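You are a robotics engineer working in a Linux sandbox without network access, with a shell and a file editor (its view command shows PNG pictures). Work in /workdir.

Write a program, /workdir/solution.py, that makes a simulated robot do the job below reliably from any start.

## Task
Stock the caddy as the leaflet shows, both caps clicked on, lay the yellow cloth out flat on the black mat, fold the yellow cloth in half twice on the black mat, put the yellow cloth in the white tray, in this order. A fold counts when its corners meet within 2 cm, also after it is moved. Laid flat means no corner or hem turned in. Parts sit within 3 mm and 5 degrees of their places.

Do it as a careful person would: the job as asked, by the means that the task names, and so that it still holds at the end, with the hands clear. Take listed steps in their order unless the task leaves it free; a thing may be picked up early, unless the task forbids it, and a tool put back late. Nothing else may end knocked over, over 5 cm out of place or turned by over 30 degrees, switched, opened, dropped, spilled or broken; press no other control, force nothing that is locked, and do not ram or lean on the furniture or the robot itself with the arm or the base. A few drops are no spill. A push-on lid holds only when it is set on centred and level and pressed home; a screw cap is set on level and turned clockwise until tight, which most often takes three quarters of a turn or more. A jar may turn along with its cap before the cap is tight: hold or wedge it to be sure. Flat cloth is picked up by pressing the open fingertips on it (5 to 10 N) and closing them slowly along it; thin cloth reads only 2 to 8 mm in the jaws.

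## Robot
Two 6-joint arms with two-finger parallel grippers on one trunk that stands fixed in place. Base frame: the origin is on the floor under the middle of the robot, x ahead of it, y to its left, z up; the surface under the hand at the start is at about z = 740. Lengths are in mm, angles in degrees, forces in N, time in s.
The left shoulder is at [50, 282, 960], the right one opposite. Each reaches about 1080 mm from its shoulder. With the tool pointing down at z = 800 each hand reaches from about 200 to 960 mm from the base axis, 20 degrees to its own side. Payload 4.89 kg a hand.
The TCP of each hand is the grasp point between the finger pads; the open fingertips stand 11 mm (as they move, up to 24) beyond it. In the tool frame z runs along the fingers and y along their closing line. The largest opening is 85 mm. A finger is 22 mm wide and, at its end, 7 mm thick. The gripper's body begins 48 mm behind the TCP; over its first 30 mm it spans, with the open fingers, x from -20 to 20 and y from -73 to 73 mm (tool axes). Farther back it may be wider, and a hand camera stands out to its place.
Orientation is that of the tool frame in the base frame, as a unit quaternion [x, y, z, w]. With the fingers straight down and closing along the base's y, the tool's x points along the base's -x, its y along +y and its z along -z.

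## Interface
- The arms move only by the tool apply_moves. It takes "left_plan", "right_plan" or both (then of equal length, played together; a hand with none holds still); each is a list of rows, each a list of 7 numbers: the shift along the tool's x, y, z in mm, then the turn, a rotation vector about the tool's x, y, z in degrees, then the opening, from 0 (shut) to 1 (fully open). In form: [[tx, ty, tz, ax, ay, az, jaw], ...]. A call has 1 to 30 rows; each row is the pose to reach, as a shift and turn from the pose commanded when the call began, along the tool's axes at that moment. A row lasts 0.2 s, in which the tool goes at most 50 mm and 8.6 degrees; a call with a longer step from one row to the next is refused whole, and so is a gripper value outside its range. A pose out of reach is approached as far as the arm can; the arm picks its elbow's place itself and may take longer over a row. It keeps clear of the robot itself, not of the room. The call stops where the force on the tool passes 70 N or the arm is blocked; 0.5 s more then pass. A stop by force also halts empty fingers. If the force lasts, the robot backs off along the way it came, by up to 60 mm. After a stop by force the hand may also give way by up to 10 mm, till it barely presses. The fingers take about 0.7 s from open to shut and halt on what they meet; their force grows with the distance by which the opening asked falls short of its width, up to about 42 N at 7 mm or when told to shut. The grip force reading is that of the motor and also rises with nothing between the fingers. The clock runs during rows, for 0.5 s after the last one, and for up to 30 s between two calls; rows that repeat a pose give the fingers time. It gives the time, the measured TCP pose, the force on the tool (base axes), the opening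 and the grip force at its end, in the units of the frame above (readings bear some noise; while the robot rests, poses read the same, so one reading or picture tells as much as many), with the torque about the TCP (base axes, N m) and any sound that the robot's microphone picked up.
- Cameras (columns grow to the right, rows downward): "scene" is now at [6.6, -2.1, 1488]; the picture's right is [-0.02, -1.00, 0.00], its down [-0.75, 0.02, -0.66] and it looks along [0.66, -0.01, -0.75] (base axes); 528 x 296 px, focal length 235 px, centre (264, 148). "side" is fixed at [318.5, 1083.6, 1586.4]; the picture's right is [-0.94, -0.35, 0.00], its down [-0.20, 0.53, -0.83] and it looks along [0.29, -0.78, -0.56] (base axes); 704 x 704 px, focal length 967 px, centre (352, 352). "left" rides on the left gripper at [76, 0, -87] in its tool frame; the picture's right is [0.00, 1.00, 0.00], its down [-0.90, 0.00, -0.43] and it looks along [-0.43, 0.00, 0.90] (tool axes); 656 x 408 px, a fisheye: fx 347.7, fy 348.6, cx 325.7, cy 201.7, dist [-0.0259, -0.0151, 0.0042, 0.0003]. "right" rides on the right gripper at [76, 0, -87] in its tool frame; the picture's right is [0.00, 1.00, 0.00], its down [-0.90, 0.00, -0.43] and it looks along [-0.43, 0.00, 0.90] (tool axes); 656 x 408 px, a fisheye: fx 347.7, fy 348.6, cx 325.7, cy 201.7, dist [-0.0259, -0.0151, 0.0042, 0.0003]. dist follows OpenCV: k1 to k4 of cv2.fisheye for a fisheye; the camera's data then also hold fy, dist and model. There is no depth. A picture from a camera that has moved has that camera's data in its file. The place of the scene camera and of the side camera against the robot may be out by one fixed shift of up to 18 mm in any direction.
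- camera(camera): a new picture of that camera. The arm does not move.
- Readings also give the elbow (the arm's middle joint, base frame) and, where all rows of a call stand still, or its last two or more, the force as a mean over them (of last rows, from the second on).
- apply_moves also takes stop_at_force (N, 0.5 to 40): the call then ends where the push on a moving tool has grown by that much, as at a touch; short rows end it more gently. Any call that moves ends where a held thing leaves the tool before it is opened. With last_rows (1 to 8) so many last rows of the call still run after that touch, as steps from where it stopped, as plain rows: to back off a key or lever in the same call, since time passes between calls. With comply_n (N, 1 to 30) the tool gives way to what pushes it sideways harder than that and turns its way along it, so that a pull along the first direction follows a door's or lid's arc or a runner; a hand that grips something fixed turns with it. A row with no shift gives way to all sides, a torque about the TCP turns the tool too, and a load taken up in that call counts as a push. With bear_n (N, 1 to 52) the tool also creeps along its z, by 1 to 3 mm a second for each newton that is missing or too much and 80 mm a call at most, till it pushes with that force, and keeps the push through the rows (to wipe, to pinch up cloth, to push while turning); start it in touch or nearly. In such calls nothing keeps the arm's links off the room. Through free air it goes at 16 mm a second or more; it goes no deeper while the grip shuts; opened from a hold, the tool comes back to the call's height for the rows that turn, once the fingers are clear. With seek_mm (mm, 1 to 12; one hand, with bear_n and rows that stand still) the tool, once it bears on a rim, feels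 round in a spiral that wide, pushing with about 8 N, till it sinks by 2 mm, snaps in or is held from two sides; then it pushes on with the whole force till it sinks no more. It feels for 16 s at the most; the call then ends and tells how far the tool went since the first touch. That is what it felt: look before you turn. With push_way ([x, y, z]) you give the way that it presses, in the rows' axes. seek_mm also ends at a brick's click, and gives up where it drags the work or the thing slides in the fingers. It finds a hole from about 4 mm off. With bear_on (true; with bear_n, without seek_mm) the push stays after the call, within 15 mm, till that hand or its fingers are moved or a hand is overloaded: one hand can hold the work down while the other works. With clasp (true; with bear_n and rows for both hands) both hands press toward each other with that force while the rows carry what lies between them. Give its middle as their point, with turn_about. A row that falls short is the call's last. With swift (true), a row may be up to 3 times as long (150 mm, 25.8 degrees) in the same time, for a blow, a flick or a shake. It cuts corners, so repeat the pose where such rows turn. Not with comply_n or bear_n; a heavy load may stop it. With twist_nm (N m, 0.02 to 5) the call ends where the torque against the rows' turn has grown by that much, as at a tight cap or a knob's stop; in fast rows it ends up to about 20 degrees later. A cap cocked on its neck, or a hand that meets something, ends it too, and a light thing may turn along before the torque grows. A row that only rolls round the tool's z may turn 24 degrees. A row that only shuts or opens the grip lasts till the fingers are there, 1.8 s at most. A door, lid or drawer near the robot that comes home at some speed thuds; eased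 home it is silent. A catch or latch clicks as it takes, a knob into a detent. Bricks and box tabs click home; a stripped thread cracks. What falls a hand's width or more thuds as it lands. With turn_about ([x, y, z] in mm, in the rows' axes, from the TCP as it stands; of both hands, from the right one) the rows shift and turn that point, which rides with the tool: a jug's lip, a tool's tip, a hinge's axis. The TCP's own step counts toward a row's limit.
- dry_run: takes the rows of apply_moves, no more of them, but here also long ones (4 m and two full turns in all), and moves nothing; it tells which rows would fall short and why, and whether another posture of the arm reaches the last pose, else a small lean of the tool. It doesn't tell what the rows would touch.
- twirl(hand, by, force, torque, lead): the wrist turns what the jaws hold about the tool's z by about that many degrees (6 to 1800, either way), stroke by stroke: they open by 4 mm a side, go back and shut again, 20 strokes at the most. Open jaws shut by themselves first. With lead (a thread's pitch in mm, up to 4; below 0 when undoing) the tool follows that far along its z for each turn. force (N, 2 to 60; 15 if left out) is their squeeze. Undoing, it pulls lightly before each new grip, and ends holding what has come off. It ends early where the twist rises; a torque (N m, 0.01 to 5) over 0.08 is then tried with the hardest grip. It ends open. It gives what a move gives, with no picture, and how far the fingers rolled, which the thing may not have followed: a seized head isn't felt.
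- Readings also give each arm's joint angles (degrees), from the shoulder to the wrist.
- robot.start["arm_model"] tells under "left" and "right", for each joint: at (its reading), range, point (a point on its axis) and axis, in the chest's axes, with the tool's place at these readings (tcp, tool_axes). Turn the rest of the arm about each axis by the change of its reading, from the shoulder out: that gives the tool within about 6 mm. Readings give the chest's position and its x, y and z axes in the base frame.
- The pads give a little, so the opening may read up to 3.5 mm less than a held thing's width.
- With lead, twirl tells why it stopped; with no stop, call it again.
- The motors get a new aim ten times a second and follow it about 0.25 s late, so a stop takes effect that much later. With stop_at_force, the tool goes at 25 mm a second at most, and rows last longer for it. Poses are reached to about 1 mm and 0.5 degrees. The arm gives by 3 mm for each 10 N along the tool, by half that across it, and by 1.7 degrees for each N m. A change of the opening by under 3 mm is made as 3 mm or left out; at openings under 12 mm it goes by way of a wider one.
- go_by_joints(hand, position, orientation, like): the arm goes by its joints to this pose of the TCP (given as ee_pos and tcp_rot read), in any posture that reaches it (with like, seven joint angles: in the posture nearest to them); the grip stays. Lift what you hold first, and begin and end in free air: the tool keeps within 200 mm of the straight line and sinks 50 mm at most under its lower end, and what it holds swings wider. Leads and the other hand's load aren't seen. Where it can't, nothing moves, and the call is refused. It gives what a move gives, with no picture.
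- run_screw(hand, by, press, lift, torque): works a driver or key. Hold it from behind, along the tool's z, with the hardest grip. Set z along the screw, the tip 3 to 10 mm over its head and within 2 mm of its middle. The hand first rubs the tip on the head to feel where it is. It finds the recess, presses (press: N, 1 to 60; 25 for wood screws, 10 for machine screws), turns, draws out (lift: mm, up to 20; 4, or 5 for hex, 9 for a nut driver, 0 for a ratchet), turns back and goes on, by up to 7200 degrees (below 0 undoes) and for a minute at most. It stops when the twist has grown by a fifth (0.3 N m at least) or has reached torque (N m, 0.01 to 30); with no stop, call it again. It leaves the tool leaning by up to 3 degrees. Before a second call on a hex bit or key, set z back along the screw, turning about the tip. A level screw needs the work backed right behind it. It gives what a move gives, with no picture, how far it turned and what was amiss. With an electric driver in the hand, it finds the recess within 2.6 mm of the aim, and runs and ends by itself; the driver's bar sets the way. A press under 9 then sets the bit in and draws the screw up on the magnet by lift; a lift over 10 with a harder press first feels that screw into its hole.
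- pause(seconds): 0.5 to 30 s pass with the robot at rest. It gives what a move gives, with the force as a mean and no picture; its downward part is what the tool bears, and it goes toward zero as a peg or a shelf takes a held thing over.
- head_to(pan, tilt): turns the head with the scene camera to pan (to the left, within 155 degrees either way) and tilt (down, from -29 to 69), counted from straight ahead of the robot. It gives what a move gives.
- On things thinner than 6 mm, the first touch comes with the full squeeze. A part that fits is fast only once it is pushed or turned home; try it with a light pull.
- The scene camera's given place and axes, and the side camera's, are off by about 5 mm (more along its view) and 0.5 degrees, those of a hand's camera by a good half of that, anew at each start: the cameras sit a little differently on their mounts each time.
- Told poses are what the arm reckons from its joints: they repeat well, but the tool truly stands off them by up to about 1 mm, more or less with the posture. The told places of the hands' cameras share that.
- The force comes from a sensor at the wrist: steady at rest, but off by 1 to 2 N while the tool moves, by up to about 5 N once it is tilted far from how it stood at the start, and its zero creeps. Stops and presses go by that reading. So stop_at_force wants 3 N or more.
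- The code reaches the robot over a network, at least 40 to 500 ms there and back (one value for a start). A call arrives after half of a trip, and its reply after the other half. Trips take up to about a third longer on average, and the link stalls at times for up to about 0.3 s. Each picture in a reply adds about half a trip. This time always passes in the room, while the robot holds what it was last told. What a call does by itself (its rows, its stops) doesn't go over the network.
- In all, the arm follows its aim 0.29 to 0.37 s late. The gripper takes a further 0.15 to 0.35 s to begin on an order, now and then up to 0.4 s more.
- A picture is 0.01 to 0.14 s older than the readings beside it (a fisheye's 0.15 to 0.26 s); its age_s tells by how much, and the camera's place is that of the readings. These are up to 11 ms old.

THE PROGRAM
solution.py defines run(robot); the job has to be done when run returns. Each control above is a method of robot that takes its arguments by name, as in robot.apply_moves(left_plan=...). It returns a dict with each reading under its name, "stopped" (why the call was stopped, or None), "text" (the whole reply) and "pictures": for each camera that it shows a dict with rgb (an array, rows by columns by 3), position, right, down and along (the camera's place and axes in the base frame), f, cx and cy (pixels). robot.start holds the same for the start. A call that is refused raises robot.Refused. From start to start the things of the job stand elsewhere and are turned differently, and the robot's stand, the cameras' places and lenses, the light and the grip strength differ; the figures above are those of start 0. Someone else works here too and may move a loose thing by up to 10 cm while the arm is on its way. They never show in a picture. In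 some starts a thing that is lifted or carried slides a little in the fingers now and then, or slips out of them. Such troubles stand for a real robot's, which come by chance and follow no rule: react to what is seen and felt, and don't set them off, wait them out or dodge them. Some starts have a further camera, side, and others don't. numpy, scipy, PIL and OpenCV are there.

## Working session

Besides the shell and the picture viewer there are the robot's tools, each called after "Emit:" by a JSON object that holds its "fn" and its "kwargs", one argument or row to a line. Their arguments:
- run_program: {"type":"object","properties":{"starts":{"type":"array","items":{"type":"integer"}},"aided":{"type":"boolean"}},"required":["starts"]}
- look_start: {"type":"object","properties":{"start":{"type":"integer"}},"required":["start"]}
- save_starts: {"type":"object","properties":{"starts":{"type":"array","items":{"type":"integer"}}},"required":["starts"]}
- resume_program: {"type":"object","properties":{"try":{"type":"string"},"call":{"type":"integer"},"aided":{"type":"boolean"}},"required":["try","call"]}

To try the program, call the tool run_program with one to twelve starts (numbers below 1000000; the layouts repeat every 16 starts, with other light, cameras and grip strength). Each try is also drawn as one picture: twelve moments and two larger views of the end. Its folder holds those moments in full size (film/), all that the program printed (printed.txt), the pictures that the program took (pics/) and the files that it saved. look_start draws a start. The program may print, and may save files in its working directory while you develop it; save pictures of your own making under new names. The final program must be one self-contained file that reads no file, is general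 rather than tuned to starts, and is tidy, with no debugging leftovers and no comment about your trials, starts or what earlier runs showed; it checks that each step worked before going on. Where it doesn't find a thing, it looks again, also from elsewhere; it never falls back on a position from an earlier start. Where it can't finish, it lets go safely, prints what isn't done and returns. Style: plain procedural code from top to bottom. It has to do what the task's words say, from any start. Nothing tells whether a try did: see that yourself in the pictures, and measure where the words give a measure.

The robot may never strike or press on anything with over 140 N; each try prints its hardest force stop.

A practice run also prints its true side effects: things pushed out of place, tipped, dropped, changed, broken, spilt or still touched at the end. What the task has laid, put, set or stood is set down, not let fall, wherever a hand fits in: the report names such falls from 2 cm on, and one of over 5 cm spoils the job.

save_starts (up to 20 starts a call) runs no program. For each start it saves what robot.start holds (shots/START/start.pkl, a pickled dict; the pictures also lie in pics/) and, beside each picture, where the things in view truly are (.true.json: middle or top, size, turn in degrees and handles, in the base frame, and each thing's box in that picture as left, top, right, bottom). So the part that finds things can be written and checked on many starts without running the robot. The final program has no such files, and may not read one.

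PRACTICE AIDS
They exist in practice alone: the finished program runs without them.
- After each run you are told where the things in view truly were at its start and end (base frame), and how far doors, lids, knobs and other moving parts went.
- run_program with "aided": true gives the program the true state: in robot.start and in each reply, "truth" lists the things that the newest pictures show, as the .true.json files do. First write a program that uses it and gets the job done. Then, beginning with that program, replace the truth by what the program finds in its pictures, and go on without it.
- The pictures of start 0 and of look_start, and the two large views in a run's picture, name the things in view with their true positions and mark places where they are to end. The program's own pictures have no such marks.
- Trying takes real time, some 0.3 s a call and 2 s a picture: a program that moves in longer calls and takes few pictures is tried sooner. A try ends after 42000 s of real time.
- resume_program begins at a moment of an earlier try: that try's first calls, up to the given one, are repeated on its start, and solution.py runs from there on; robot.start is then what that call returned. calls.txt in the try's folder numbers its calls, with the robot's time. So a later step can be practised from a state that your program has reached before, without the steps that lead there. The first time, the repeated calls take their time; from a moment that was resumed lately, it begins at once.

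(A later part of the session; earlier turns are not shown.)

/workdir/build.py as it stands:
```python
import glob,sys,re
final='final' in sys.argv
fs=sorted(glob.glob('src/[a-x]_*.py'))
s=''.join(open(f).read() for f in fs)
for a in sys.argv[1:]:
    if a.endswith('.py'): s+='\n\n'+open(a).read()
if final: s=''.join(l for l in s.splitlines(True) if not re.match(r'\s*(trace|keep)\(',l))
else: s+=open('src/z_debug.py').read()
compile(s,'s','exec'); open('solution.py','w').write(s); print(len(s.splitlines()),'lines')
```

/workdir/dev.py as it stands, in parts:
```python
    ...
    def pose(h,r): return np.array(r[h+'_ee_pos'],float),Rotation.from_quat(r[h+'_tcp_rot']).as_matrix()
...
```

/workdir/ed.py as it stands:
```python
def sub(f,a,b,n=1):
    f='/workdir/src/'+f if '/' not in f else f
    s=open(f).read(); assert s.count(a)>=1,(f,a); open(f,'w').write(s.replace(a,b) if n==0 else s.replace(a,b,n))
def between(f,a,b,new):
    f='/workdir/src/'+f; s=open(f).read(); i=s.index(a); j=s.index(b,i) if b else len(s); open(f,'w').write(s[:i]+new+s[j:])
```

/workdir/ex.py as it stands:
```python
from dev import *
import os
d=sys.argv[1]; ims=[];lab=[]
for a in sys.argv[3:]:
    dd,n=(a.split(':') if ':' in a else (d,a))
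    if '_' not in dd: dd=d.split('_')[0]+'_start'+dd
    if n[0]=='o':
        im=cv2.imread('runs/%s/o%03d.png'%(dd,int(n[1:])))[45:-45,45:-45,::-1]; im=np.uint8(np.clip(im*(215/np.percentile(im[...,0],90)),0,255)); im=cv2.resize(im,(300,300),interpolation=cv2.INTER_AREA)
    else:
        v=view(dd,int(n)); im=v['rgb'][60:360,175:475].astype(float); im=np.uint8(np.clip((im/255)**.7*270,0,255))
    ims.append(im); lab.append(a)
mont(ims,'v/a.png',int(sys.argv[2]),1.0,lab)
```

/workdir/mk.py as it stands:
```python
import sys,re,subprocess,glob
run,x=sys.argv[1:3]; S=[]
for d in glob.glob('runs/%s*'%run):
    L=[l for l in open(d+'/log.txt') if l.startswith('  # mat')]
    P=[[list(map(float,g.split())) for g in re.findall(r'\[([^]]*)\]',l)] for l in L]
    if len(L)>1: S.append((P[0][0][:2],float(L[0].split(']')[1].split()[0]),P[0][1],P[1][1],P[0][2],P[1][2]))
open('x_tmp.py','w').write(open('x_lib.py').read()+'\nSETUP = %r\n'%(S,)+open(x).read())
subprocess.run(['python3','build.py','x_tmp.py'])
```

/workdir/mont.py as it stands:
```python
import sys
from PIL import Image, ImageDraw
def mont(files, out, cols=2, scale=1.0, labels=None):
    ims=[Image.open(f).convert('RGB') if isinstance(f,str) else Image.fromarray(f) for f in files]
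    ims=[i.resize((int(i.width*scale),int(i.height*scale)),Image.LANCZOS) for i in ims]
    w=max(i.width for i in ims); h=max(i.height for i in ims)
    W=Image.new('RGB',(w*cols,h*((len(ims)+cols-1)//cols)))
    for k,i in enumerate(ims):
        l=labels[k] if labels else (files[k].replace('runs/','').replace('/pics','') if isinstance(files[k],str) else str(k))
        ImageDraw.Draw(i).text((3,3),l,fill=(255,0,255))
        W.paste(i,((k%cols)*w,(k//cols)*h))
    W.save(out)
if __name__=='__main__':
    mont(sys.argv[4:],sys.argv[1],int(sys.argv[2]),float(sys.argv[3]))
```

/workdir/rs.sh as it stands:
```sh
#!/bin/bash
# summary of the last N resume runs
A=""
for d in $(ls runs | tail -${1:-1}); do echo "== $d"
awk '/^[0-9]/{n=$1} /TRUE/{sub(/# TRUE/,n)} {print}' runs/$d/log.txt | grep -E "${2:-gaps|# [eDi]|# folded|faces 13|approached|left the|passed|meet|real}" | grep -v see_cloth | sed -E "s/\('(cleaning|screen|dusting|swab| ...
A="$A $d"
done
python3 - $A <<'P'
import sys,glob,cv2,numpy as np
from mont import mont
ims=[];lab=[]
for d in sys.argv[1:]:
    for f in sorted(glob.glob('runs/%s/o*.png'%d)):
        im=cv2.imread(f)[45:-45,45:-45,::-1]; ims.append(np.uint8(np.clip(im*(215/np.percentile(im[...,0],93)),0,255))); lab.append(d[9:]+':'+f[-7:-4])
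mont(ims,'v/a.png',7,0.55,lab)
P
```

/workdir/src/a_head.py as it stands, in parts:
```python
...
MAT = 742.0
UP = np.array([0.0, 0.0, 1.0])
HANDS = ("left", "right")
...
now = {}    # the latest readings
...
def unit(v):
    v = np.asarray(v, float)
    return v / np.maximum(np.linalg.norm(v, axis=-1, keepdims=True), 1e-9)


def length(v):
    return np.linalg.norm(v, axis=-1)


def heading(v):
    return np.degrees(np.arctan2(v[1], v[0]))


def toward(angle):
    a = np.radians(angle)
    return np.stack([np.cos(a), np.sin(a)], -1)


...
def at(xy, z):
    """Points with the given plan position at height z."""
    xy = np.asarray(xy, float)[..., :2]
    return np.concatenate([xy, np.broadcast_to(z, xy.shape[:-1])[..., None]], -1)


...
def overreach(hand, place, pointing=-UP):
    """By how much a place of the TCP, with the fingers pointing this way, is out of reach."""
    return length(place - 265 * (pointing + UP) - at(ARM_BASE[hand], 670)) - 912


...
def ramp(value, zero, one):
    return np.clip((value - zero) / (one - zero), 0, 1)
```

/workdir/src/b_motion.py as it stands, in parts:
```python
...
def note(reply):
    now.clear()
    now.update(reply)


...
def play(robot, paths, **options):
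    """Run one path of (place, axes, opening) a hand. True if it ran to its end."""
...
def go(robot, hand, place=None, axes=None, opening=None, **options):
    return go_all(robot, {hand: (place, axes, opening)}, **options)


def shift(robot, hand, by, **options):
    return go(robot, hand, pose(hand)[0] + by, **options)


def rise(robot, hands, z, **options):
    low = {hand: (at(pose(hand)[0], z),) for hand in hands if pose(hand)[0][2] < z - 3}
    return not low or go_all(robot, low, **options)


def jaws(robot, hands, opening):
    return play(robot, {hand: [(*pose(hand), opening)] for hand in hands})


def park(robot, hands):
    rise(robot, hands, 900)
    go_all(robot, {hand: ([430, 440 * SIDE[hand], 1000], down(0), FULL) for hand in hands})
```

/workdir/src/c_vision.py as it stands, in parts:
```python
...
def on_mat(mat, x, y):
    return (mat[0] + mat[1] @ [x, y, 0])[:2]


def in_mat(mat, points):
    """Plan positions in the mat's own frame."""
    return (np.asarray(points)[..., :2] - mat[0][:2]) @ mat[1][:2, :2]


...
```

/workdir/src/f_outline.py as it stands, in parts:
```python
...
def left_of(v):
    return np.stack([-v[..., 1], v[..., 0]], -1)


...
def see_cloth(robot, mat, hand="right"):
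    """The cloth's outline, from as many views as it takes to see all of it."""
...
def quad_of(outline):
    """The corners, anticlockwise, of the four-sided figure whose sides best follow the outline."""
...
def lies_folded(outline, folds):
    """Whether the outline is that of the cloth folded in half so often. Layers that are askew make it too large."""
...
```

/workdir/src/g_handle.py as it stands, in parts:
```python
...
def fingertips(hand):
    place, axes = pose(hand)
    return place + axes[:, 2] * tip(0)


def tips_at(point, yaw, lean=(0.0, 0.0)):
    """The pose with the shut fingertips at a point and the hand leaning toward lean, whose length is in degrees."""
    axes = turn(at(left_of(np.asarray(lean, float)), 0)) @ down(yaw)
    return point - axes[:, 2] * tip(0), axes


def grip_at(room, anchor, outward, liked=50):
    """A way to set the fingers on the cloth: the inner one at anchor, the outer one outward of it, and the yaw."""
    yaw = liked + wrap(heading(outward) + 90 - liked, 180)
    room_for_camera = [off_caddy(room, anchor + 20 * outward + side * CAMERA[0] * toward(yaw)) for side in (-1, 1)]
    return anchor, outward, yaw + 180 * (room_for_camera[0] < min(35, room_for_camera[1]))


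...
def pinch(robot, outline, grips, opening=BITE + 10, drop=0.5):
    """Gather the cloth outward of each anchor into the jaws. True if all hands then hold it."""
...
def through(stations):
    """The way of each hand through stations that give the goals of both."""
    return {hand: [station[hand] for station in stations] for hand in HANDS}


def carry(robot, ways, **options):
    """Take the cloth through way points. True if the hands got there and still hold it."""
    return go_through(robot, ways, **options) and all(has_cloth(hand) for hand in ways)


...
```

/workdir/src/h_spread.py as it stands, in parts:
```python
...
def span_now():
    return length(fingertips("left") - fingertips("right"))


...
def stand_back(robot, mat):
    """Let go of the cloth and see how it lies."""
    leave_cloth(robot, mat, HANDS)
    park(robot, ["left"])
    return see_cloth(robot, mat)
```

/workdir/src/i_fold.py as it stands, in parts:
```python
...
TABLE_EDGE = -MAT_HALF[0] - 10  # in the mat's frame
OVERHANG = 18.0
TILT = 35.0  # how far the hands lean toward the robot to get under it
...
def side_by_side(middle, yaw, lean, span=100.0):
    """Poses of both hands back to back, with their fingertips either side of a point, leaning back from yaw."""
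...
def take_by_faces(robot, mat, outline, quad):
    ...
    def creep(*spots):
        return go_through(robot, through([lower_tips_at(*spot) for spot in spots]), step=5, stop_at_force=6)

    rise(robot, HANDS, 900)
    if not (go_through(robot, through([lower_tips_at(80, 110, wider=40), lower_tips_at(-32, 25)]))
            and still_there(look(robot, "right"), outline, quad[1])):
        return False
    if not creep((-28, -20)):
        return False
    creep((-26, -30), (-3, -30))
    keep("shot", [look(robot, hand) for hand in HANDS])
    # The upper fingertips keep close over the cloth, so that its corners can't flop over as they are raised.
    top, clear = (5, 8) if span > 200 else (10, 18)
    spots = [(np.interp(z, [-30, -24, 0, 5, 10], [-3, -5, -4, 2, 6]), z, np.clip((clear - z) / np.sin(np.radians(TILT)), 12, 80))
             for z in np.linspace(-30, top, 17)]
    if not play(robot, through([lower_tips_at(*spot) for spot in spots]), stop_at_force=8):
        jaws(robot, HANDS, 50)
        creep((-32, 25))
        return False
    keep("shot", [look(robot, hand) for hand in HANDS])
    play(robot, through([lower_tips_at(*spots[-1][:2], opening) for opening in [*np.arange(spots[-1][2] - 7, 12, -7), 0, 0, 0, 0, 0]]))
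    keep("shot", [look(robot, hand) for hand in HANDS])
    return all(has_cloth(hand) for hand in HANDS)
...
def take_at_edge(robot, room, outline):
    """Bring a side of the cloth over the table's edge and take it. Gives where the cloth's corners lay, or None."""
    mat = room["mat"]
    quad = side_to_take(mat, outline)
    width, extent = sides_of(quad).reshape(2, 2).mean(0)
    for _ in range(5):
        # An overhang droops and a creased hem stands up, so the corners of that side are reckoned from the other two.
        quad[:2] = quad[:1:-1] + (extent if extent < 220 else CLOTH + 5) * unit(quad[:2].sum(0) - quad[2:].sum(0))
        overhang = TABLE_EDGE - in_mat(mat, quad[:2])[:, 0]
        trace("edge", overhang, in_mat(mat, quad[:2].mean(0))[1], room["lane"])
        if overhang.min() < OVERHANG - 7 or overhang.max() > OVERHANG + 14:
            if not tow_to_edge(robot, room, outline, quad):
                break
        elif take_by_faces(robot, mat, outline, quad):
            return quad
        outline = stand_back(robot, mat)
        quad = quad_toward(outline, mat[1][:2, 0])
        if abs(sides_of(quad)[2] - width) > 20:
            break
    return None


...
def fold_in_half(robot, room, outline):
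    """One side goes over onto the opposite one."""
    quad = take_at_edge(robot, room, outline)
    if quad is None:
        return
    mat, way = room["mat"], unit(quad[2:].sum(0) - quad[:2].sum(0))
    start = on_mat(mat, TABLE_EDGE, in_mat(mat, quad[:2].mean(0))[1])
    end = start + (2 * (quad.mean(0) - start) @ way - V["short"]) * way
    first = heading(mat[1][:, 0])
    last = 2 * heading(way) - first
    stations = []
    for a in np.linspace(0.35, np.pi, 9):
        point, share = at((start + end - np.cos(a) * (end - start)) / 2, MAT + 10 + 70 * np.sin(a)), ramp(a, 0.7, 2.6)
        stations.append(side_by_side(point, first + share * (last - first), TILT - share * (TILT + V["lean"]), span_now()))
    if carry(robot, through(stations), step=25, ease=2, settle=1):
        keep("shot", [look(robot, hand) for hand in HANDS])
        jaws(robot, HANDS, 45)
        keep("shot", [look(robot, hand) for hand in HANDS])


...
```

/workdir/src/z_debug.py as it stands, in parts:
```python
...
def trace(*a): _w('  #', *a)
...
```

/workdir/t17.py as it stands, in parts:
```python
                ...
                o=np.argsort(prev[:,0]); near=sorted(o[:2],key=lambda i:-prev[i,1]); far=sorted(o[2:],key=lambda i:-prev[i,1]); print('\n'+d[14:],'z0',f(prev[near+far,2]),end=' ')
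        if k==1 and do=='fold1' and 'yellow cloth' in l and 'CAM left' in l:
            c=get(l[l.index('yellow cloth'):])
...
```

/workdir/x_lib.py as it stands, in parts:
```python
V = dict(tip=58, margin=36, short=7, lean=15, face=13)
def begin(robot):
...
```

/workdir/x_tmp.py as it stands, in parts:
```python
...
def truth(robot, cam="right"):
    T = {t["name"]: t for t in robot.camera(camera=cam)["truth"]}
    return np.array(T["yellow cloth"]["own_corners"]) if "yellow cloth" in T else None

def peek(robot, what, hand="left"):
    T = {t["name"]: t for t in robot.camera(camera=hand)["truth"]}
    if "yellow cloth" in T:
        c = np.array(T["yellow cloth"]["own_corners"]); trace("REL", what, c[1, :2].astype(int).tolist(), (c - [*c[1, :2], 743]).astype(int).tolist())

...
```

View /workdir/v/a.png

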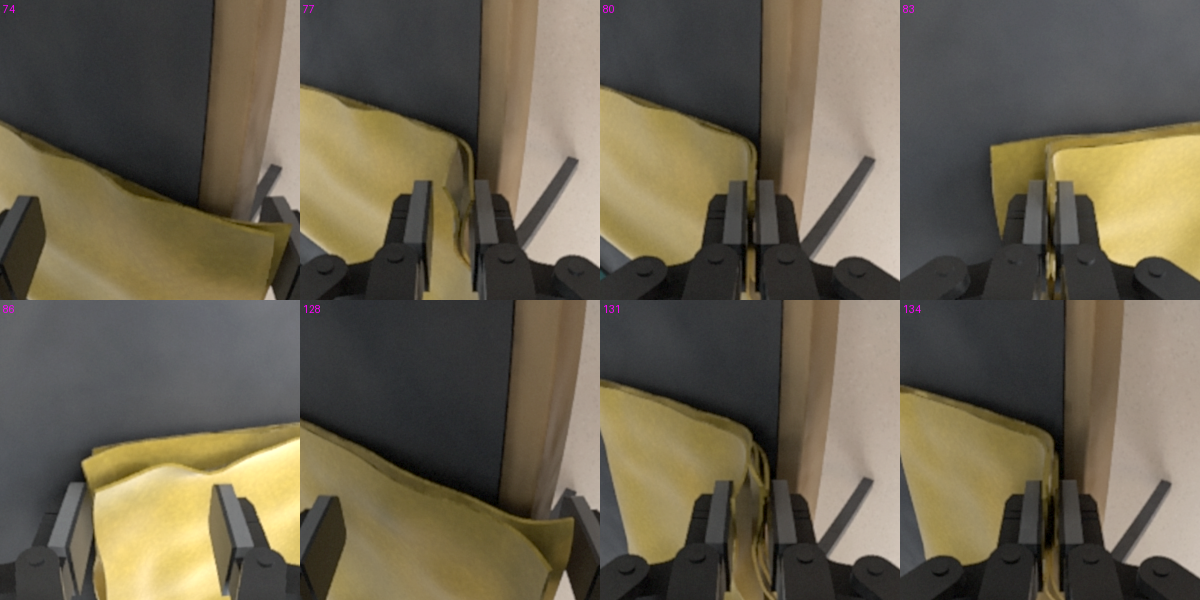

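```bash
cd /workdir && head -3 runs/067_start198/calls.txt; tail -2 runs/067_start198/calls.txt; python3 - <<'P'
from ed import *
sub('i_fold.py','OVERHANG = 18.0','OVERHANG = 22.0')
sub('i_fold.py','overhang.min() < OVERHANG - 7 or overhang.max() > OVERHANG + 14','overhang.min() < OVERHANG - 9 or overhang.max() > OVERHANG + 12')
sub('i_fold.py','creep((-26, -30), (-3, -30))','creep((-26, -34), (-5, -34))')
sub('i_fold.py','top, clear = (5, 8) if span > 200 else (10, 18)','top, clear = (4, 7) if span > 200 else V["top"]')
sub('i_fold.py','np.interp(z, [-30, -24, 0, 5, 10], [-3, -5, -4, 2, 6])','np.interp(z, [-34, -24, -10, 0, 11], [-5, -8, -7, -5, V["in"]])')
sub('i_fold.py','np.linspace(-30, top, 17)','np.linspace(-34, top, 17)')
between('i_fold.py','    mat, way = room["mat"], unit(quad[2:].sum(0)','    if carry(robot, through(stations), step=25, ease=2, settle=1):','''    mat, way = room["mat"], left_of(unit(quad[2] - quad[3]))
    x, y = in_mat(mat, quad[:2].mean(0))
    start, end = on_mat(mat, TABLE_EDGE, y), quad[2:].mean(0) - (TABLE_EDGE - x + V["short"]) * way
    first = heading(mat[1][:, 0])
    last = 2 * heading(way) - first
    # The farther the hands lean over at the end, the less the cloth is kinked at their tips.
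    lean = next((lean for lean in range(V["lean"], 0, -5) if all(
        overreach(hand, place, axes[:, 2]) < 0 for hand, (place, axes) in side_by_side(at(end, MAT + 30), last, -lean, span_now()).items())), 0)
    trace("lean", lean)
    stations = []
    for a in np.linspace(0.35, np.pi, 9):
        point, share = at((start + end - np.cos(a) * (end - start)) / 2, MAT + V["low"] + 70 * np.sin(a)), ramp(a, 0.7, 2.6)
        stations.append(side_by_side(point, first + share * (last - first), TILT - share * (TILT + lean), span_now()))
''')
P
sed -i '1s/.*/V = dict(tip=58, margin=36, short=7, lean=40, face=13, low=14, top=(7, 15), **{"in": 0})/' x_lib.py
cat > x_e2.py <<'P'
def run(robot):
    room = begin(robot)
    outline = see_cloth(robot, room["mat"])
    fold_in_half(robot, room, outline)
    lies_folded(stand_back(robot, room["mat"]), 2)
P
python3 mk.py 058 x_e2.py
```

```text
1 2.0 s apply_moves
2 6.0 s apply_moves
3 6.4 s camera
419 930.7 s apply_moves
420 931.1 s camera
1755 lines
```

Emit:
{"fn": "resume_program", "kwargs": {
  "try": "060_start198",
  "call": 324,
  "aided": true
}}

```text
start 198: the program ran to its end; ended at 783 s after 29 calls; force stops 0; side effects: none; picture: runs/069_start198/film.png
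truly, at the start (base frame, mm): cleaning caddy middle [575.0, 273.0, 758.0], turned 92.0 degrees; screen spray middle [444.0, 349.0, 792.0], turned -5.0 degrees; dusting brush middle [384.0, 336.0, 787.0], turned -24.0 degrees; swab tube middle [483.0, 403.0, 773.0], turned 154.0 degrees; spray cap middle [559.0, 406.0, 754.0], turned 136.0 degrees; swab tube top middle [789.0, 355.0, 750.0], turned 104.0 degrees; yellow cloth middle [755.0, -411.0, 769.0], its own corners [[744.0, -405.0, 741.0], [828.0, -366.0, 744.0], [693.0, -391.0, 748.0], [647.0, -396.0, 742.0]], 20% lying open; black mat top [558.0, -3.0, 742.0], turned -97.0 degrees; white tray top [445.0, -357.0, 744.0], turned -97.0 degrees; white tray middle [445.0, -357.0, 752.0], turned -97.0 degrees; pick tin middle [587.0, -555.0, 748.0], turned -97.0 degrees; bit packet middle [493.0, -544.0, 748.0], turned -11.0 degrees; battery packet middle [374.0, -529.0, 748.0], turned -4.0 degrees; leaflet middle [912.0, -9.0, 873.0], turned -99.0 degrees
truly, at the end (base frame, mm): cleaning caddy middle [575.0, 273.0, 758.0], turned 92.0 degrees; screen spray middle [578.0, 227.0, 800.0], turned 46.0 degrees; dusting brush middle [575.0, 276.0, 794.0], turned -24.0 degrees; swab tube middle [574.0, 320.0, 780.0], turned 154.0 degrees; spray cap middle [578.0, 228.0, 842.0], turned 137.0 degrees; swab tube top middle [574.0, 320.0, 813.0], turned 104.0 degrees; yellow cloth middle [526.0, 13.0, 746.0], its own corners [[590.0, -65.0, 744.0], [592.0, -64.0, 745.0], [588.0, -62.0, 747.0], [587.0, -60.0, 760.0]], 26% lying open; black mat top [558.0, -3.0, 742.0], turned -97.0 degrees; white tray top [445.0, -357.0, 744.0], turned -97.0 degrees; leaflet middle [912.0, -9.0, 873.0], turned -99.0 degrees
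```

Emit:
{"fn": "resume_program", "kwargs": {
  "try": "063_start196",
  "call": 367,
  "aided": true
}}

```text
start 196: the program ran to its end; ended at 824 s after 33 calls; force stops 0; side effects: none; picture: runs/070_start196/film.png
truly, at the start (base frame, mm): cleaning caddy middle [605.0, 376.0, 756.0], turned -113.0 degrees; screen spray middle [434.0, 412.0, 792.0], turned 98.0 degrees; dusting brush middle [440.0, 339.0, 787.0], turned 55.0 degrees; swab tube middle [496.0, 359.0, 773.0], turned -36.0 degrees; spray cap middle [350.0, 437.0, 754.0], turned -151.0 degrees; swab tube top middle [504.0, 408.0, 750.0], turned -60.0 degrees; yellow cloth middle [838.0, -318.0, 760.0], its own corners [[835.0, -335.0, 741.0], [942.0, -280.0, 742.0], [858.0, -372.0, 768.0], [723.0, -353.0, 741.0]], 22% lying open; black mat top [584.0, 41.0, 742.0], turned -86.0 degrees; white tray top [540.0, -329.0, 744.0], turned -86.0 degrees; white tray middle [540.0, -329.0, 752.0], turned -86.0 degrees; bit packet middle [622.0, -503.0, 748.0], turned 0.0 degrees; pick tin middle [717.0, -496.0, 748.0], turned -86.0 degrees; battery packet middle [503.0, -512.0, 748.0], turned 7.0 degrees; leaflet middle [937.0, 81.0, 873.0], turned -85.0 degrees
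truly, at the end (base frame, mm): cleaning caddy middle [605.0, 376.0, 756.0], turned -113.0 degrees; screen spray middle [624.0, 419.0, 797.0], turned 92.0 degrees; dusting brush middle [604.0, 373.0, 793.0], turned 70.0 degrees; swab tube middle [587.0, 333.0, 779.0], turned -39.0 degrees; spray cap middle [624.0, 419.0, 840.0], turned -156.0 degrees; swab tube top middle [587.0, 333.0, 813.0], turned -65.0 degrees; yellow cloth middle [550.0, 49.0, 746.0], its own corners [[625.0, -17.0, 743.0], [630.0, -5.0, 748.0], [624.0, -11.0, 760.0], [627.0, -14.0, 743.0]], 27% lying open; black mat top [584.0, 41.0, 742.0], turned -86.0 degrees; white tray top [540.0, -329.0, 744.0], turned -86.0 degrees; leaflet middle [937.0, 81.0, 873.0], turned -85.0 degrees
```

Emit:
{"fn": "resume_program", "kwargs": {
  "try": "062_start203",
  "call": 376,
  "aided": true
}}

```text
start 203: the program ran to its end; ended at 722 s after 31 calls; force stops 0; side effects: none; picture: runs/071_start203/film.png
truly, at the start (base frame, mm): cleaning caddy middle [624.0, 347.0, 758.0], turned -39.0 degrees; screen spray middle [757.0, 410.0, 792.0], turned 102.0 degrees; dusting brush middle [837.0, 482.0, 787.0], turned 87.0 degrees; swab tube middle [496.0, 387.0, 773.0], turned -35.0 degrees; spray cap middle [579.0, 457.0, 754.0], turned 111.0 degrees; swab tube top middle [524.0, 451.0, 750.0], turned 31.0 degrees; yellow cloth middle [916.0, -341.0, 761.0], its own corners [[905.0, -341.0, 741.0], [1033.0, -357.0, 742.0], [865.0, -395.0, 768.0], [814.0, -316.0, 741.0]], 22% lying open; black mat top [692.0, 84.0, 742.0], turned -90.0 degrees; white tray top [624.0, -281.0, 744.0], turned -90.0 degrees; white tray middle [624.0, -281.0, 752.0], turned -90.0 degrees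; battery packet middle [575.0, -462.0, 748.0], turned 3.0 degrees
truly, at the end (base frame, mm): cleaning caddy middle [624.0, 347.0, 758.0], turned -39.0 degrees; screen spray middle [588.0, 378.0, 798.0], turned 102.0 degrees; dusting brush middle [625.0, 347.0, 794.0], turned 87.0 degrees; swab tube middle [660.0, 318.0, 781.0], turned -35.0 degrees; spray cap middle [588.0, 379.0, 841.0], turned -58.0 degrees; swab tube top middle [660.0, 319.0, 815.0], turned -173.0 degrees; yellow cloth middle [661.0, 95.0, 747.0], its own corners [[717.0, 26.0, 743.0], [734.0, 21.0, 756.0], [739.0, 20.0, 743.0], [721.0, 32.0, 743.0]], 27% lying open; black mat top [692.0, 84.0, 742.0], turned -90.0 degrees; white tray top [624.0, -281.0, 744.0], turned -90.0 degrees; leaflet middle [1044.0, 153.0, 873.0], turned -92.0 degrees
```

```bash
cd /workdir && ./rs.sh 3 'gaps|CAM left.*yellow|# [Diel]|# folded|approached|left the|passed|meet|real|grown|touch' | sed 's/CAM left//'; python3 ex.py 069_start198 5 14 17 20 23 o29 070_start196:14 070_start196:17 070_start196:20 070_start196:23 070_start196:o29 071_start203:14 071_start203:17 071_start203:20 071_start203:23 071_start203:o29
```

```text
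== 069_start198
 5 [[582,-63,744],[584,-61,745],[294,-35,738],[292,-34,728]] 0 757 gaps [3,10,289,291,292,294]
 # edge [23 21] 7 (-70,10)
10  take_by_faces [[582,-63,744],[584,-61,745],[294,-35,738],[294,-34,728]],0,757)
13  take_by_faces [[582,-63,744],[584,-61,745],[307,-34,773],[299,-32,769]],0,773)
16  take_by_faces [[582,-64,745],[584,-62,746],[301,-34,765],[299,-33,765]],0,769)
 # lean 40
19  fold_in_half [[582,-64,745],[584,-62,746],[568,-60,768],[569,-59,771]],0,774)
22  fold_in_half [[591,-65,743],[593,-64,744],[585,-61,761],[582,-59,772]],0,772)
 29 [[590,-65,744],[592,-64,745],[588,-62,747],[587,-60,760]] 0 760 gaps [2,5,5,13,16,17]
 # folded? 2 [-1 1 2 5] 2 3.60
real time 102.88
== 070_start196
 9 [[617,-16,743],[327,-36,740],[336,-43,726],[620,-12,743]] 0 753 gaps [5,18,283,286,291,294]
 # edge [22 22] 5 (-70,10)
17  take_by_faces [[617,-16,743],[339,-32,775],[337,-42,765],[620,-12,743]],0,775)
20  take_by_faces [[616,-16,743],[334,-35,770],[336,-43,765],[619,-13,743]],0,771)
 # lean 40
23  fold_in_half [[616,-18,746],[606,-6,775],[604,-15,774],[619,-14,743]],0,776)
26  fold_in_half [[625,-17,744],[624,-2,766],[617,-9,773],[627,-14,743]],0,773)
 33 [[625,-17,743],[630,-5,748],[624,-11,760],[627,-14,743]] 0 760 gaps [4,11,14,15,18,18]
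 # folded? 2 [-0 3 3 8] 5 7.34
real time 87.53
== 071_start203
 5 [[722,23,743],[436,18,723],[433,12,736],[724,30,744]] 0 754 gaps [7,15,287,289,289,292]
 # edge [22 22] 5 (-70,10)
10  take_by_faces [[722,23,743],[437,18,723],[434,13,734],[724,30,744]],0,754)
13  take_by_faces [[717,26,743],[438,18,765],[436,13,775],[718,34,744]],0,778)
16  take_by_faces [[711,28,743],[434,19,762],[431,15,770],[712,35,744]],0,773)
 # lean 35
19  fold_in_half [[711,28,743],[704,28,779],[710,21,780],[713,34,744]],0,782)
22  fold_in_half [[717,27,742],[721,28,780],[731,23,771],[721,33,743]],0,780)
24 rise/go_through 7 t709 3s l [706,145,881] F[0,0,-1] w44 g0 r [705,40,871] F[-2,1,-1] w45 g0 right hand out of reach,approached as f
25 rise/go_through 2 t710 1s l [707,145,899] F[0,0,-1] w44 g0 r [703,40,886] F[-1,1,0] w45 g0 right hand out of reach,approached as f
 31 [[717,26,743],[734,21,756],[739,20,743],[721,32,743]] 0 760 gaps [7,14,21,22,22,23]
 # folded? 2 [-1 6 7 10] 2 4.19
real time 68.61[ WARN:0@0.553] global loadsave.cpp:275 findDecoder imread_('runs/070_start196/o029.png'): can't open/read file: check file path/integrity
Traceback (most recent call last):
  File "/workdir/ex.py", line 8, in <module>
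    im=cv2.imread('runs/%s/o%03d.png'%(dd,int(n[1:])))[45:-45,45:-45,::-1]; im=np.uint8(np.clip(im*(215/np.percentile(im[...,0],90)),0,255)); im=cv2.resize(im,(300,300),interpolation=cv2.INTER_AREA)
       ~~~~~~~~~~~~~~~~~~~~~~~~~~~~~~~~~~~~~~~~~~~~~~~^^^^^^^^^^^^^^^^^^^^
TypeError: 'NoneType' object is not subscriptable
```

```bash
cd /workdir && tail -1 runs/069_start198/calls.txt; cat > x_e3.py <<'P'
def run(robot):
    room = begin(robot)
    peek(robot, "start", "right")
    for k in range(3):
        note(robot.pause(seconds=30))
    peek(robot, "paused", "right")
    c = truth(robot)
    corner = c[:2, :2].mean(0); inward = toward(heading(room["mat"][1][:, 0]) + 135)
    for d, f in ((15, 30), (32, 30), (48, 30)):
        p, a = tips_at(at(corner + d * inward, MAT + 30), heading(inward) - 90)
        go(robot, "right", at(p, 850), a, 0); go(robot, "right", p, a, 0, step=15)
        go(robot, "right", p - 24 * UP, step=5, stop_at_force=6)
        play(robot, {"right": [(*pose("right"), 0)] * 20}, bear_n=f)
        rise(robot, ["right"], 900, step=15)
        peek(robot, "pressed %d" % d, "right")
P
python3 mk.py 058 x_e3.py
```

```text
353 782.4 s camera
1765 lines
```

Emit:
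{"fn": "resume_program", "kwargs": {
  "try": "069_start198",
  "call": 353,
  "aided": true
}}

```text
start 198: the program ran to its end; ended at 921 s after 25 calls; force stops 0; side effects: none; picture: runs/072_start198/film.png
truly, at the start (base frame, mm): cleaning caddy middle [575.0, 273.0, 758.0], turned 92.0 degrees; screen spray middle [444.0, 349.0, 792.0], turned -5.0 degrees; dusting brush middle [384.0, 336.0, 787.0], turned -24.0 degrees; swab tube middle [483.0, 403.0, 773.0], turned 154.0 degrees; spray cap middle [559.0, 406.0, 754.0], turned 136.0 degrees; swab tube top middle [789.0, 355.0, 750.0], turned 104.0 degrees; yellow cloth middle [755.0, -411.0, 769.0], its own corners [[744.0, -405.0, 741.0], [828.0, -366.0, 744.0], [693.0, -391.0, 748.0], [647.0, -396.0, 742.0]], 20% lying open; black mat top [558.0, -3.0, 742.0], turned -97.0 degrees; white tray top [445.0, -357.0, 744.0], turned -97.0 degrees; white tray middle [445.0, -357.0, 752.0], turned -97.0 degrees; pick tin middle [587.0, -555.0, 748.0], turned -97.0 degrees; bit packet middle [493.0, -544.0, 748.0], turned -11.0 degrees; battery packet middle [374.0, -529.0, 748.0], turned -4.0 degrees; leaflet middle [912.0, -9.0, 873.0], turned -99.0 degrees
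truly, at the end (base frame, mm): cleaning caddy middle [575.0, 273.0, 758.0], turned 92.0 degrees; screen spray middle [578.0, 227.0, 800.0], turned 46.0 degrees; dusting brush middle [575.0, 276.0, 794.0], turned -24.0 degrees; swab tube middle [574.0, 320.0, 780.0], turned 154.0 degrees; spray cap middle [578.0, 228.0, 842.0], turned 137.0 degrees; swab tube top middle [574.0, 320.0, 813.0], turned 104.0 degrees; yellow cloth middle [526.0, 12.0, 746.0], its own corners [[590.0, -65.0, 743.0], [592.0, -64.0, 745.0], [588.0, -62.0, 747.0], [585.0, -64.0, 759.0]], 26% lying open; black mat top [558.0, -3.0, 742.0], turned -97.0 degrees; white tray top [445.0, -357.0, 744.0], turned -97.0 degrees; leaflet middle [912.0, -9.0, 873.0], turned -99.0 degrees; white tray middle [445.0, -357.0, 752.0], turned -97.0 degrees
```

```bash
cd /workdir && grep -E "REL| 20 t" runs/072_start198/log.txt | cut -c1-150; grep -c . runs/072_start198/log.txt; ls runs/072_start198/pics
```

```text
  # REL start [592, -64] [[-2, -1, 1], [0, 0, 2], [-4, 2, 4], [-5, 4, 17]]
  # REL paused [592, -64] [[-2, -1, 1], [0, 0, 2], [-4, 2, 4], [-5, 4, 17]]
11  20 t889 22s r [582.4, -52.6, 769.2] F[-5, -2, 29] w0.0 g23  
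  # REL pressed 15 [592, -63] [[-2, -2, 1], [0, 0, 2], [-4, 1, 4], [-5, 3, 17]]
17  20 t903 23s r [571.5, -39.0, 769.2] F[-9, -5, 31] w0.0 g23  
  # REL pressed 32 [592, -64] [[-2, -1, 0], [0, 0, 2], [-4, 2, 4], [-7, 0, 16]]
23  20 t917 14s r [561.5, -26.5, 768.8] F[-8, -4, 29] w0.0 g22  
  # REL pressed 48 [592, -64] [[-2, -1, 0], [0, 0, 2], [-4, 2, 4], [-7, 0, 16]]
31
406_right.json
406_right.png
407_scene.json
407_scene.png
408_right.json
408_right.png
413_right.json
413_right.png
414_right.json
414_right.png
421_right.json
421_right.png
427_right.json
427_right.png
433_right.json
433_right.png
```

```bash
cd /workdir && grep -n "def take_tip" -A16 src_old1/*.py src_old2/*.py src_old3/*.py | grep -E "pinch|grip|scoop" | cut -c1-220; cat > x_e3.py <<'P'
def run(robot):
    room = begin(robot)
    for anchors in ((16, 16, 22, 22), (30, 30, 30, 30)):
        outline = see_cloth(robot, room["mat"])
        quad = quad_of(outline)
        for corner, a in zip(quad, anchors):
            hand = "left" if in_mat(room["mat"], corner)[1] > in_mat(room["mat"], quad.mean(0))[1] else "right"
            park(robot, [h for h in HANDS if h != hand])
            out = unit(corner - quad.mean(0)); p = outline[(outline @ out).argmax()]
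            c = truth(robot, "scene"); i = length(c[:, :2] - p).argmin(); c0 = c[i]
            ok = pinch(robot, outline, {hand: grip_at(room, p - a * out, out)}, a + 12, 0.5)
            c = truth(robot, hand)[i]; held = c - fingertips(hand); w = now[hand + "_width"]
            shift(robot, hand, 40 * UP - at(10 * out, 0)); w2 = now[hand + "_width"]
            shift(robot, hand, -40 * UP + at(22 * out, 0)); jaws(robot, [hand], 40); rise(robot, [hand], 860)
            c = truth(robot, hand)[i]
            trace("RES", a, i, ok, w, w2, "tip off", (c0[:2] - p) @ out, "z0", c0[2] - 743, "held", held[:2] @ out, held[2], "after", (c - c0)[:2] @ out, c[2] - 743)
        park(robot, ["left"])
    see_cloth(robot, room["mat"])
P
python3 mk.py 058 x_e3.py
```

```text
src_old1/g_spread.py-96-        if pinch(robot, mat, None, {hand: tip_grip(close, point)}, 44):
src_old2/g_spread.py-87-    return pinch(robot, mat, outline, {"right": tip_grip(outline, outline[merit.argmax()], 22)}, 44)
src_old3/h_spread.py-23-    return awkward[best] < 25 and pinch(robot, outline, {hand: tip_grip(room, outline, outline[best], V["tip"], liked)}, V["tip"])
1768 lines
```

Emit:
{"fn": "resume_program", "kwargs": {
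  "try": "058_start205",
  "call": 268,
  "aided": true
}}

```text
start 205: the program ran to its end; ended at 684 s after 167 calls; force stops 1, the hardest at 83 N; side effects: none; picture: runs/073_start205/film.png
truly, at the start (base frame, mm): cleaning caddy middle [632.0, 345.0, 756.0], turned -159.0 degrees; screen spray middle [446.0, 381.0, 792.0], turned 48.0 degrees; dusting brush middle [457.0, 293.0, 787.0], turned -67.0 degrees; swab tube middle [377.0, 400.0, 773.0], turned -48.0 degrees; spray cap middle [508.0, 278.0, 754.0], turned -163.0 degrees; swab tube top middle [502.0, 353.0, 750.0], turned 119.0 degrees; yellow cloth middle [763.0, -336.0, 758.0], its own corners [[743.0, -331.0, 741.0], [867.0, -298.0, 742.0], [777.0, -389.0, 743.0], [666.0, -419.0, 741.0]], 25% lying open; black mat top [602.0, -15.0, 742.0], turned -90.0 degrees; white tray top [530.0, -380.0, 744.0], turned -90.0 degrees; white tray middle [530.0, -380.0, 752.0], turned -90.0 degrees
truly, at the end (base frame, mm): cleaning caddy middle [632.0, 345.0, 756.0], turned -159.0 degrees; screen spray middle [677.0, 362.0, 798.0], turned 28.0 degrees; dusting brush middle [630.0, 344.0, 793.0], turned -62.0 degrees; swab tube middle [590.0, 328.0, 779.0], turned -47.0 degrees; spray cap middle [677.0, 362.0, 840.0], turned -168.0 degrees; swab tube top middle [590.0, 328.0, 813.0], turned 122.0 degrees; yellow cloth middle [614.0, -65.0, 744.0], its own corners [[475.0, 83.0, 755.0], [761.0, 73.0, 748.0], [754.0, -214.0, 750.0], [478.0, -194.0, 743.0]], 98% lying open; black mat top [602.0, -15.0, 742.0], turned -90.0 degrees; white tray top [530.0, -380.0, 744.0], turned -90.0 degrees; leaflet middle [961.0, -45.0, 873.0], turned -91.0 degrees
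truly, parts that move: teal kit box inner wall turns from 90 (shut) to 0 (open) degrees: -0 at the start, -0 to -0 on the way, -0 at the end; teal kit box right front ear turns from 90 (shut) to 0 (open) degrees: -0 at the start, -0 to -0 on the way, -0 at the end; teal kit box wall top turns from 90 (shut) to 0 (open) degrees: -0 at the start, -0 to -0 on the way, -0 at the end; teal kit box left front ear turns from 90 (shut) to 0 (open) degrees: -0 at the start, -0 to -0 on the way, -0 at the end
```

```bash
cd /workdir && grep -E "RES|real|CAM.*pinch" runs/073_start205/log.txt | cut -c1-150 | awk '/CAM/{printf "%s ",$1; next} {print}'
```

```text
10 15 23   # RES 16 3 True 2.40 2.40 tip off 1.79 z0 4.00 held 0.56 -0.85 after -5.69 0.00
35 40 48   # RES 16 2 True 1.60 1.60 tip off 0.82 z0 3.00 held 0.46 1.75 after -4.32 10.00
60 65   # RES 22 1 True 2.00 2.00 tip off -1.56 z0 4.00 held 0.28 6.55 after -0.69 5.00
77 82   # RES 22 0 True 2.00 1.60 tip off -0.14 z0 2.00 held -0.39 1.95 after -1.47 11.00
99 104   # RES 30 3 True 3.20 3.20 tip off 0.04 z0 0.00 held 0.50 0.05 after 0.00 0.00
116 121   # RES 30 2 True 2.00 2.00 tip off -4.22 z0 11.00 held 0.00 11.15 after 4.37 8.00
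133 138   # RES 30 1 True 1.60 1.60 tip off -8.60 z0 5.00 held 0.02 6.85 after 0.00 5.00
150 155   # RES 30 0 True 2.00 2.00 tip off -1.13 z0 9.00 held 0.47 14.95 after 2.16 12.00
real time 250.64
```

```bash
cd /workdir && grep -E "passed|70 N" runs/073_start205/log.txt | cut -c1-170; python3 ex.py 073_start205 4 23 48 65 82 104 121 138 o167
```

```text
14 pinch/go_through 3 t490 1s r [478.6, -181.9, 767.7] F[0, -1, 2] w0.0 g16 row 1 (right hand): the force on the tool passed its limit at 83 
```

View /workdir/v/a.png

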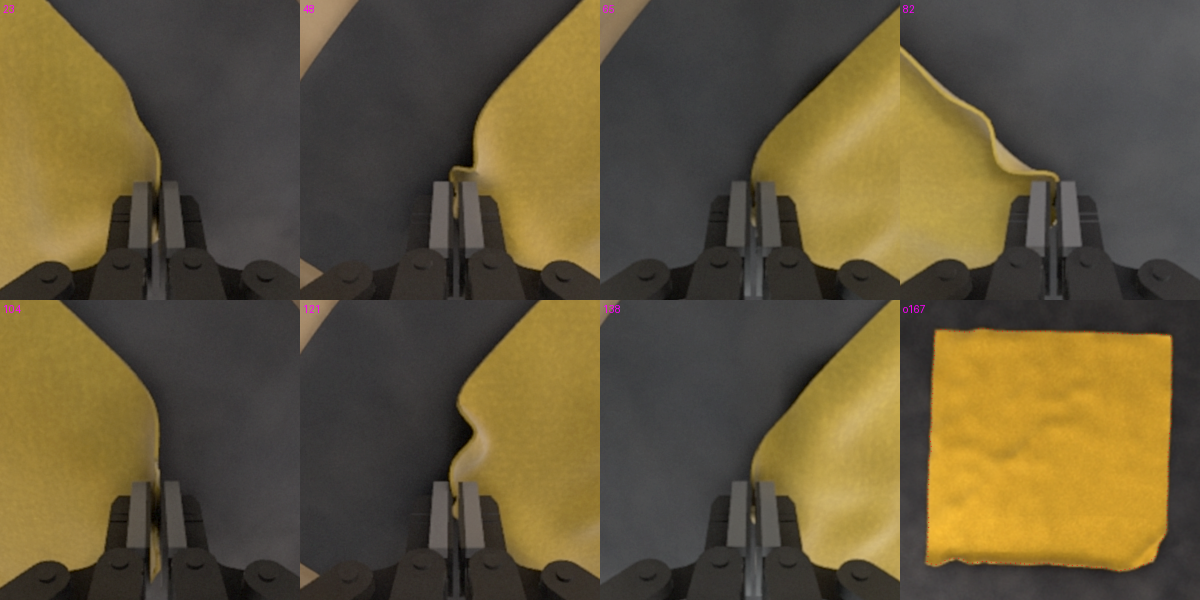

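```bash
cd /workdir && cat oc.py | head -40; A=""; for d in runs/058_*; do s=${d##*start}; n=$(ls $d | grep '^o' | head -2 | sed 's/o0*//; s/.png//' | tr '\n' '-' | sed 's/-$//'); A="$A $s:$n"; done; echo $A; python3 oc.py 058 6 0.5 $A
```

```text
# outline pictures with true corners and grips marked: oc.py RUN cols scale start:from-to ...
import sys,re,glob,cv2,numpy as np
from mont import mont
run,cols,sc=sys.argv[1],int(sys.argv[2]),float(sys.argv[3]); ims=[];lab=[]
for a in sys.argv[4:]:
    s,r=a.split(':'); lo,hi=map(int,r.split('-')); d='runs/%s_start%s'%(run,s)
    L=open(d+'/log.txt').read().splitlines(); n=0; cur=None
    import pickle,dev
    for i,l in enumerate(L):
        if l[0].isdigit(): n=int(l.split()[0])
        if not lo<=n<=hi: continue
        if '# TRUE' in l:
            c=np.array(eval(l[l.index('[['):l.index(']]')+2]))
            f=d+'/o%03d.png'%n; im=cv2.imread(f)
            if im is None: continue
            m=re.search(r'CENTRE (\S+) (\S+)',l)
            if m: mid=np.array([float(m[1]),float(m[2])])
            else:
                ns=[n]+([n-2] if 'see_cloth' in L[i-2] else []); vs=[dev.view(d[5:],k) for k in ns]; o,_=dev.trace_outline(vs,np.array([200,-650.]),np.array([1200,450.])); mid=(o.min(0)+o.max(0))/2
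            im=np.uint8(np.clip(im[...,::-1]*(215/np.percentile(im[...,2],93)),0,255)).copy()
            px=lambda p,mid=mid:(int(229-(p[1]-mid[1])),int(229-(p[0]-mid[0])))
            for k,p in enumerate(c): cv2.circle(im,px(p),5,[(255,0,0),(0,255,0),(60,120,255),(255,255,255)][k],-1)
            ims.append(im); lab.append('%s:%d'%(s,n)); cur=(im,px)
        if cur and 'pinch/go_through' in l:
            for p in re.findall(r' [lr] (\[.*?\])',l): cv2.drawMarker(cur[0],cur[1](eval(p)),(255,0,255),cv2.MARKER_CROSS,16,2)
mont([i[15:-15,30:-30] for i in ims],'v/a.png',cols,sc,lab)
192:153-166 193:155-169 194:169-183 195:159-172 196:205-219 197:167-180 198:162-176 200:1013-1029 201:151-164 203:154-168 205:158-171 206:187-201
```

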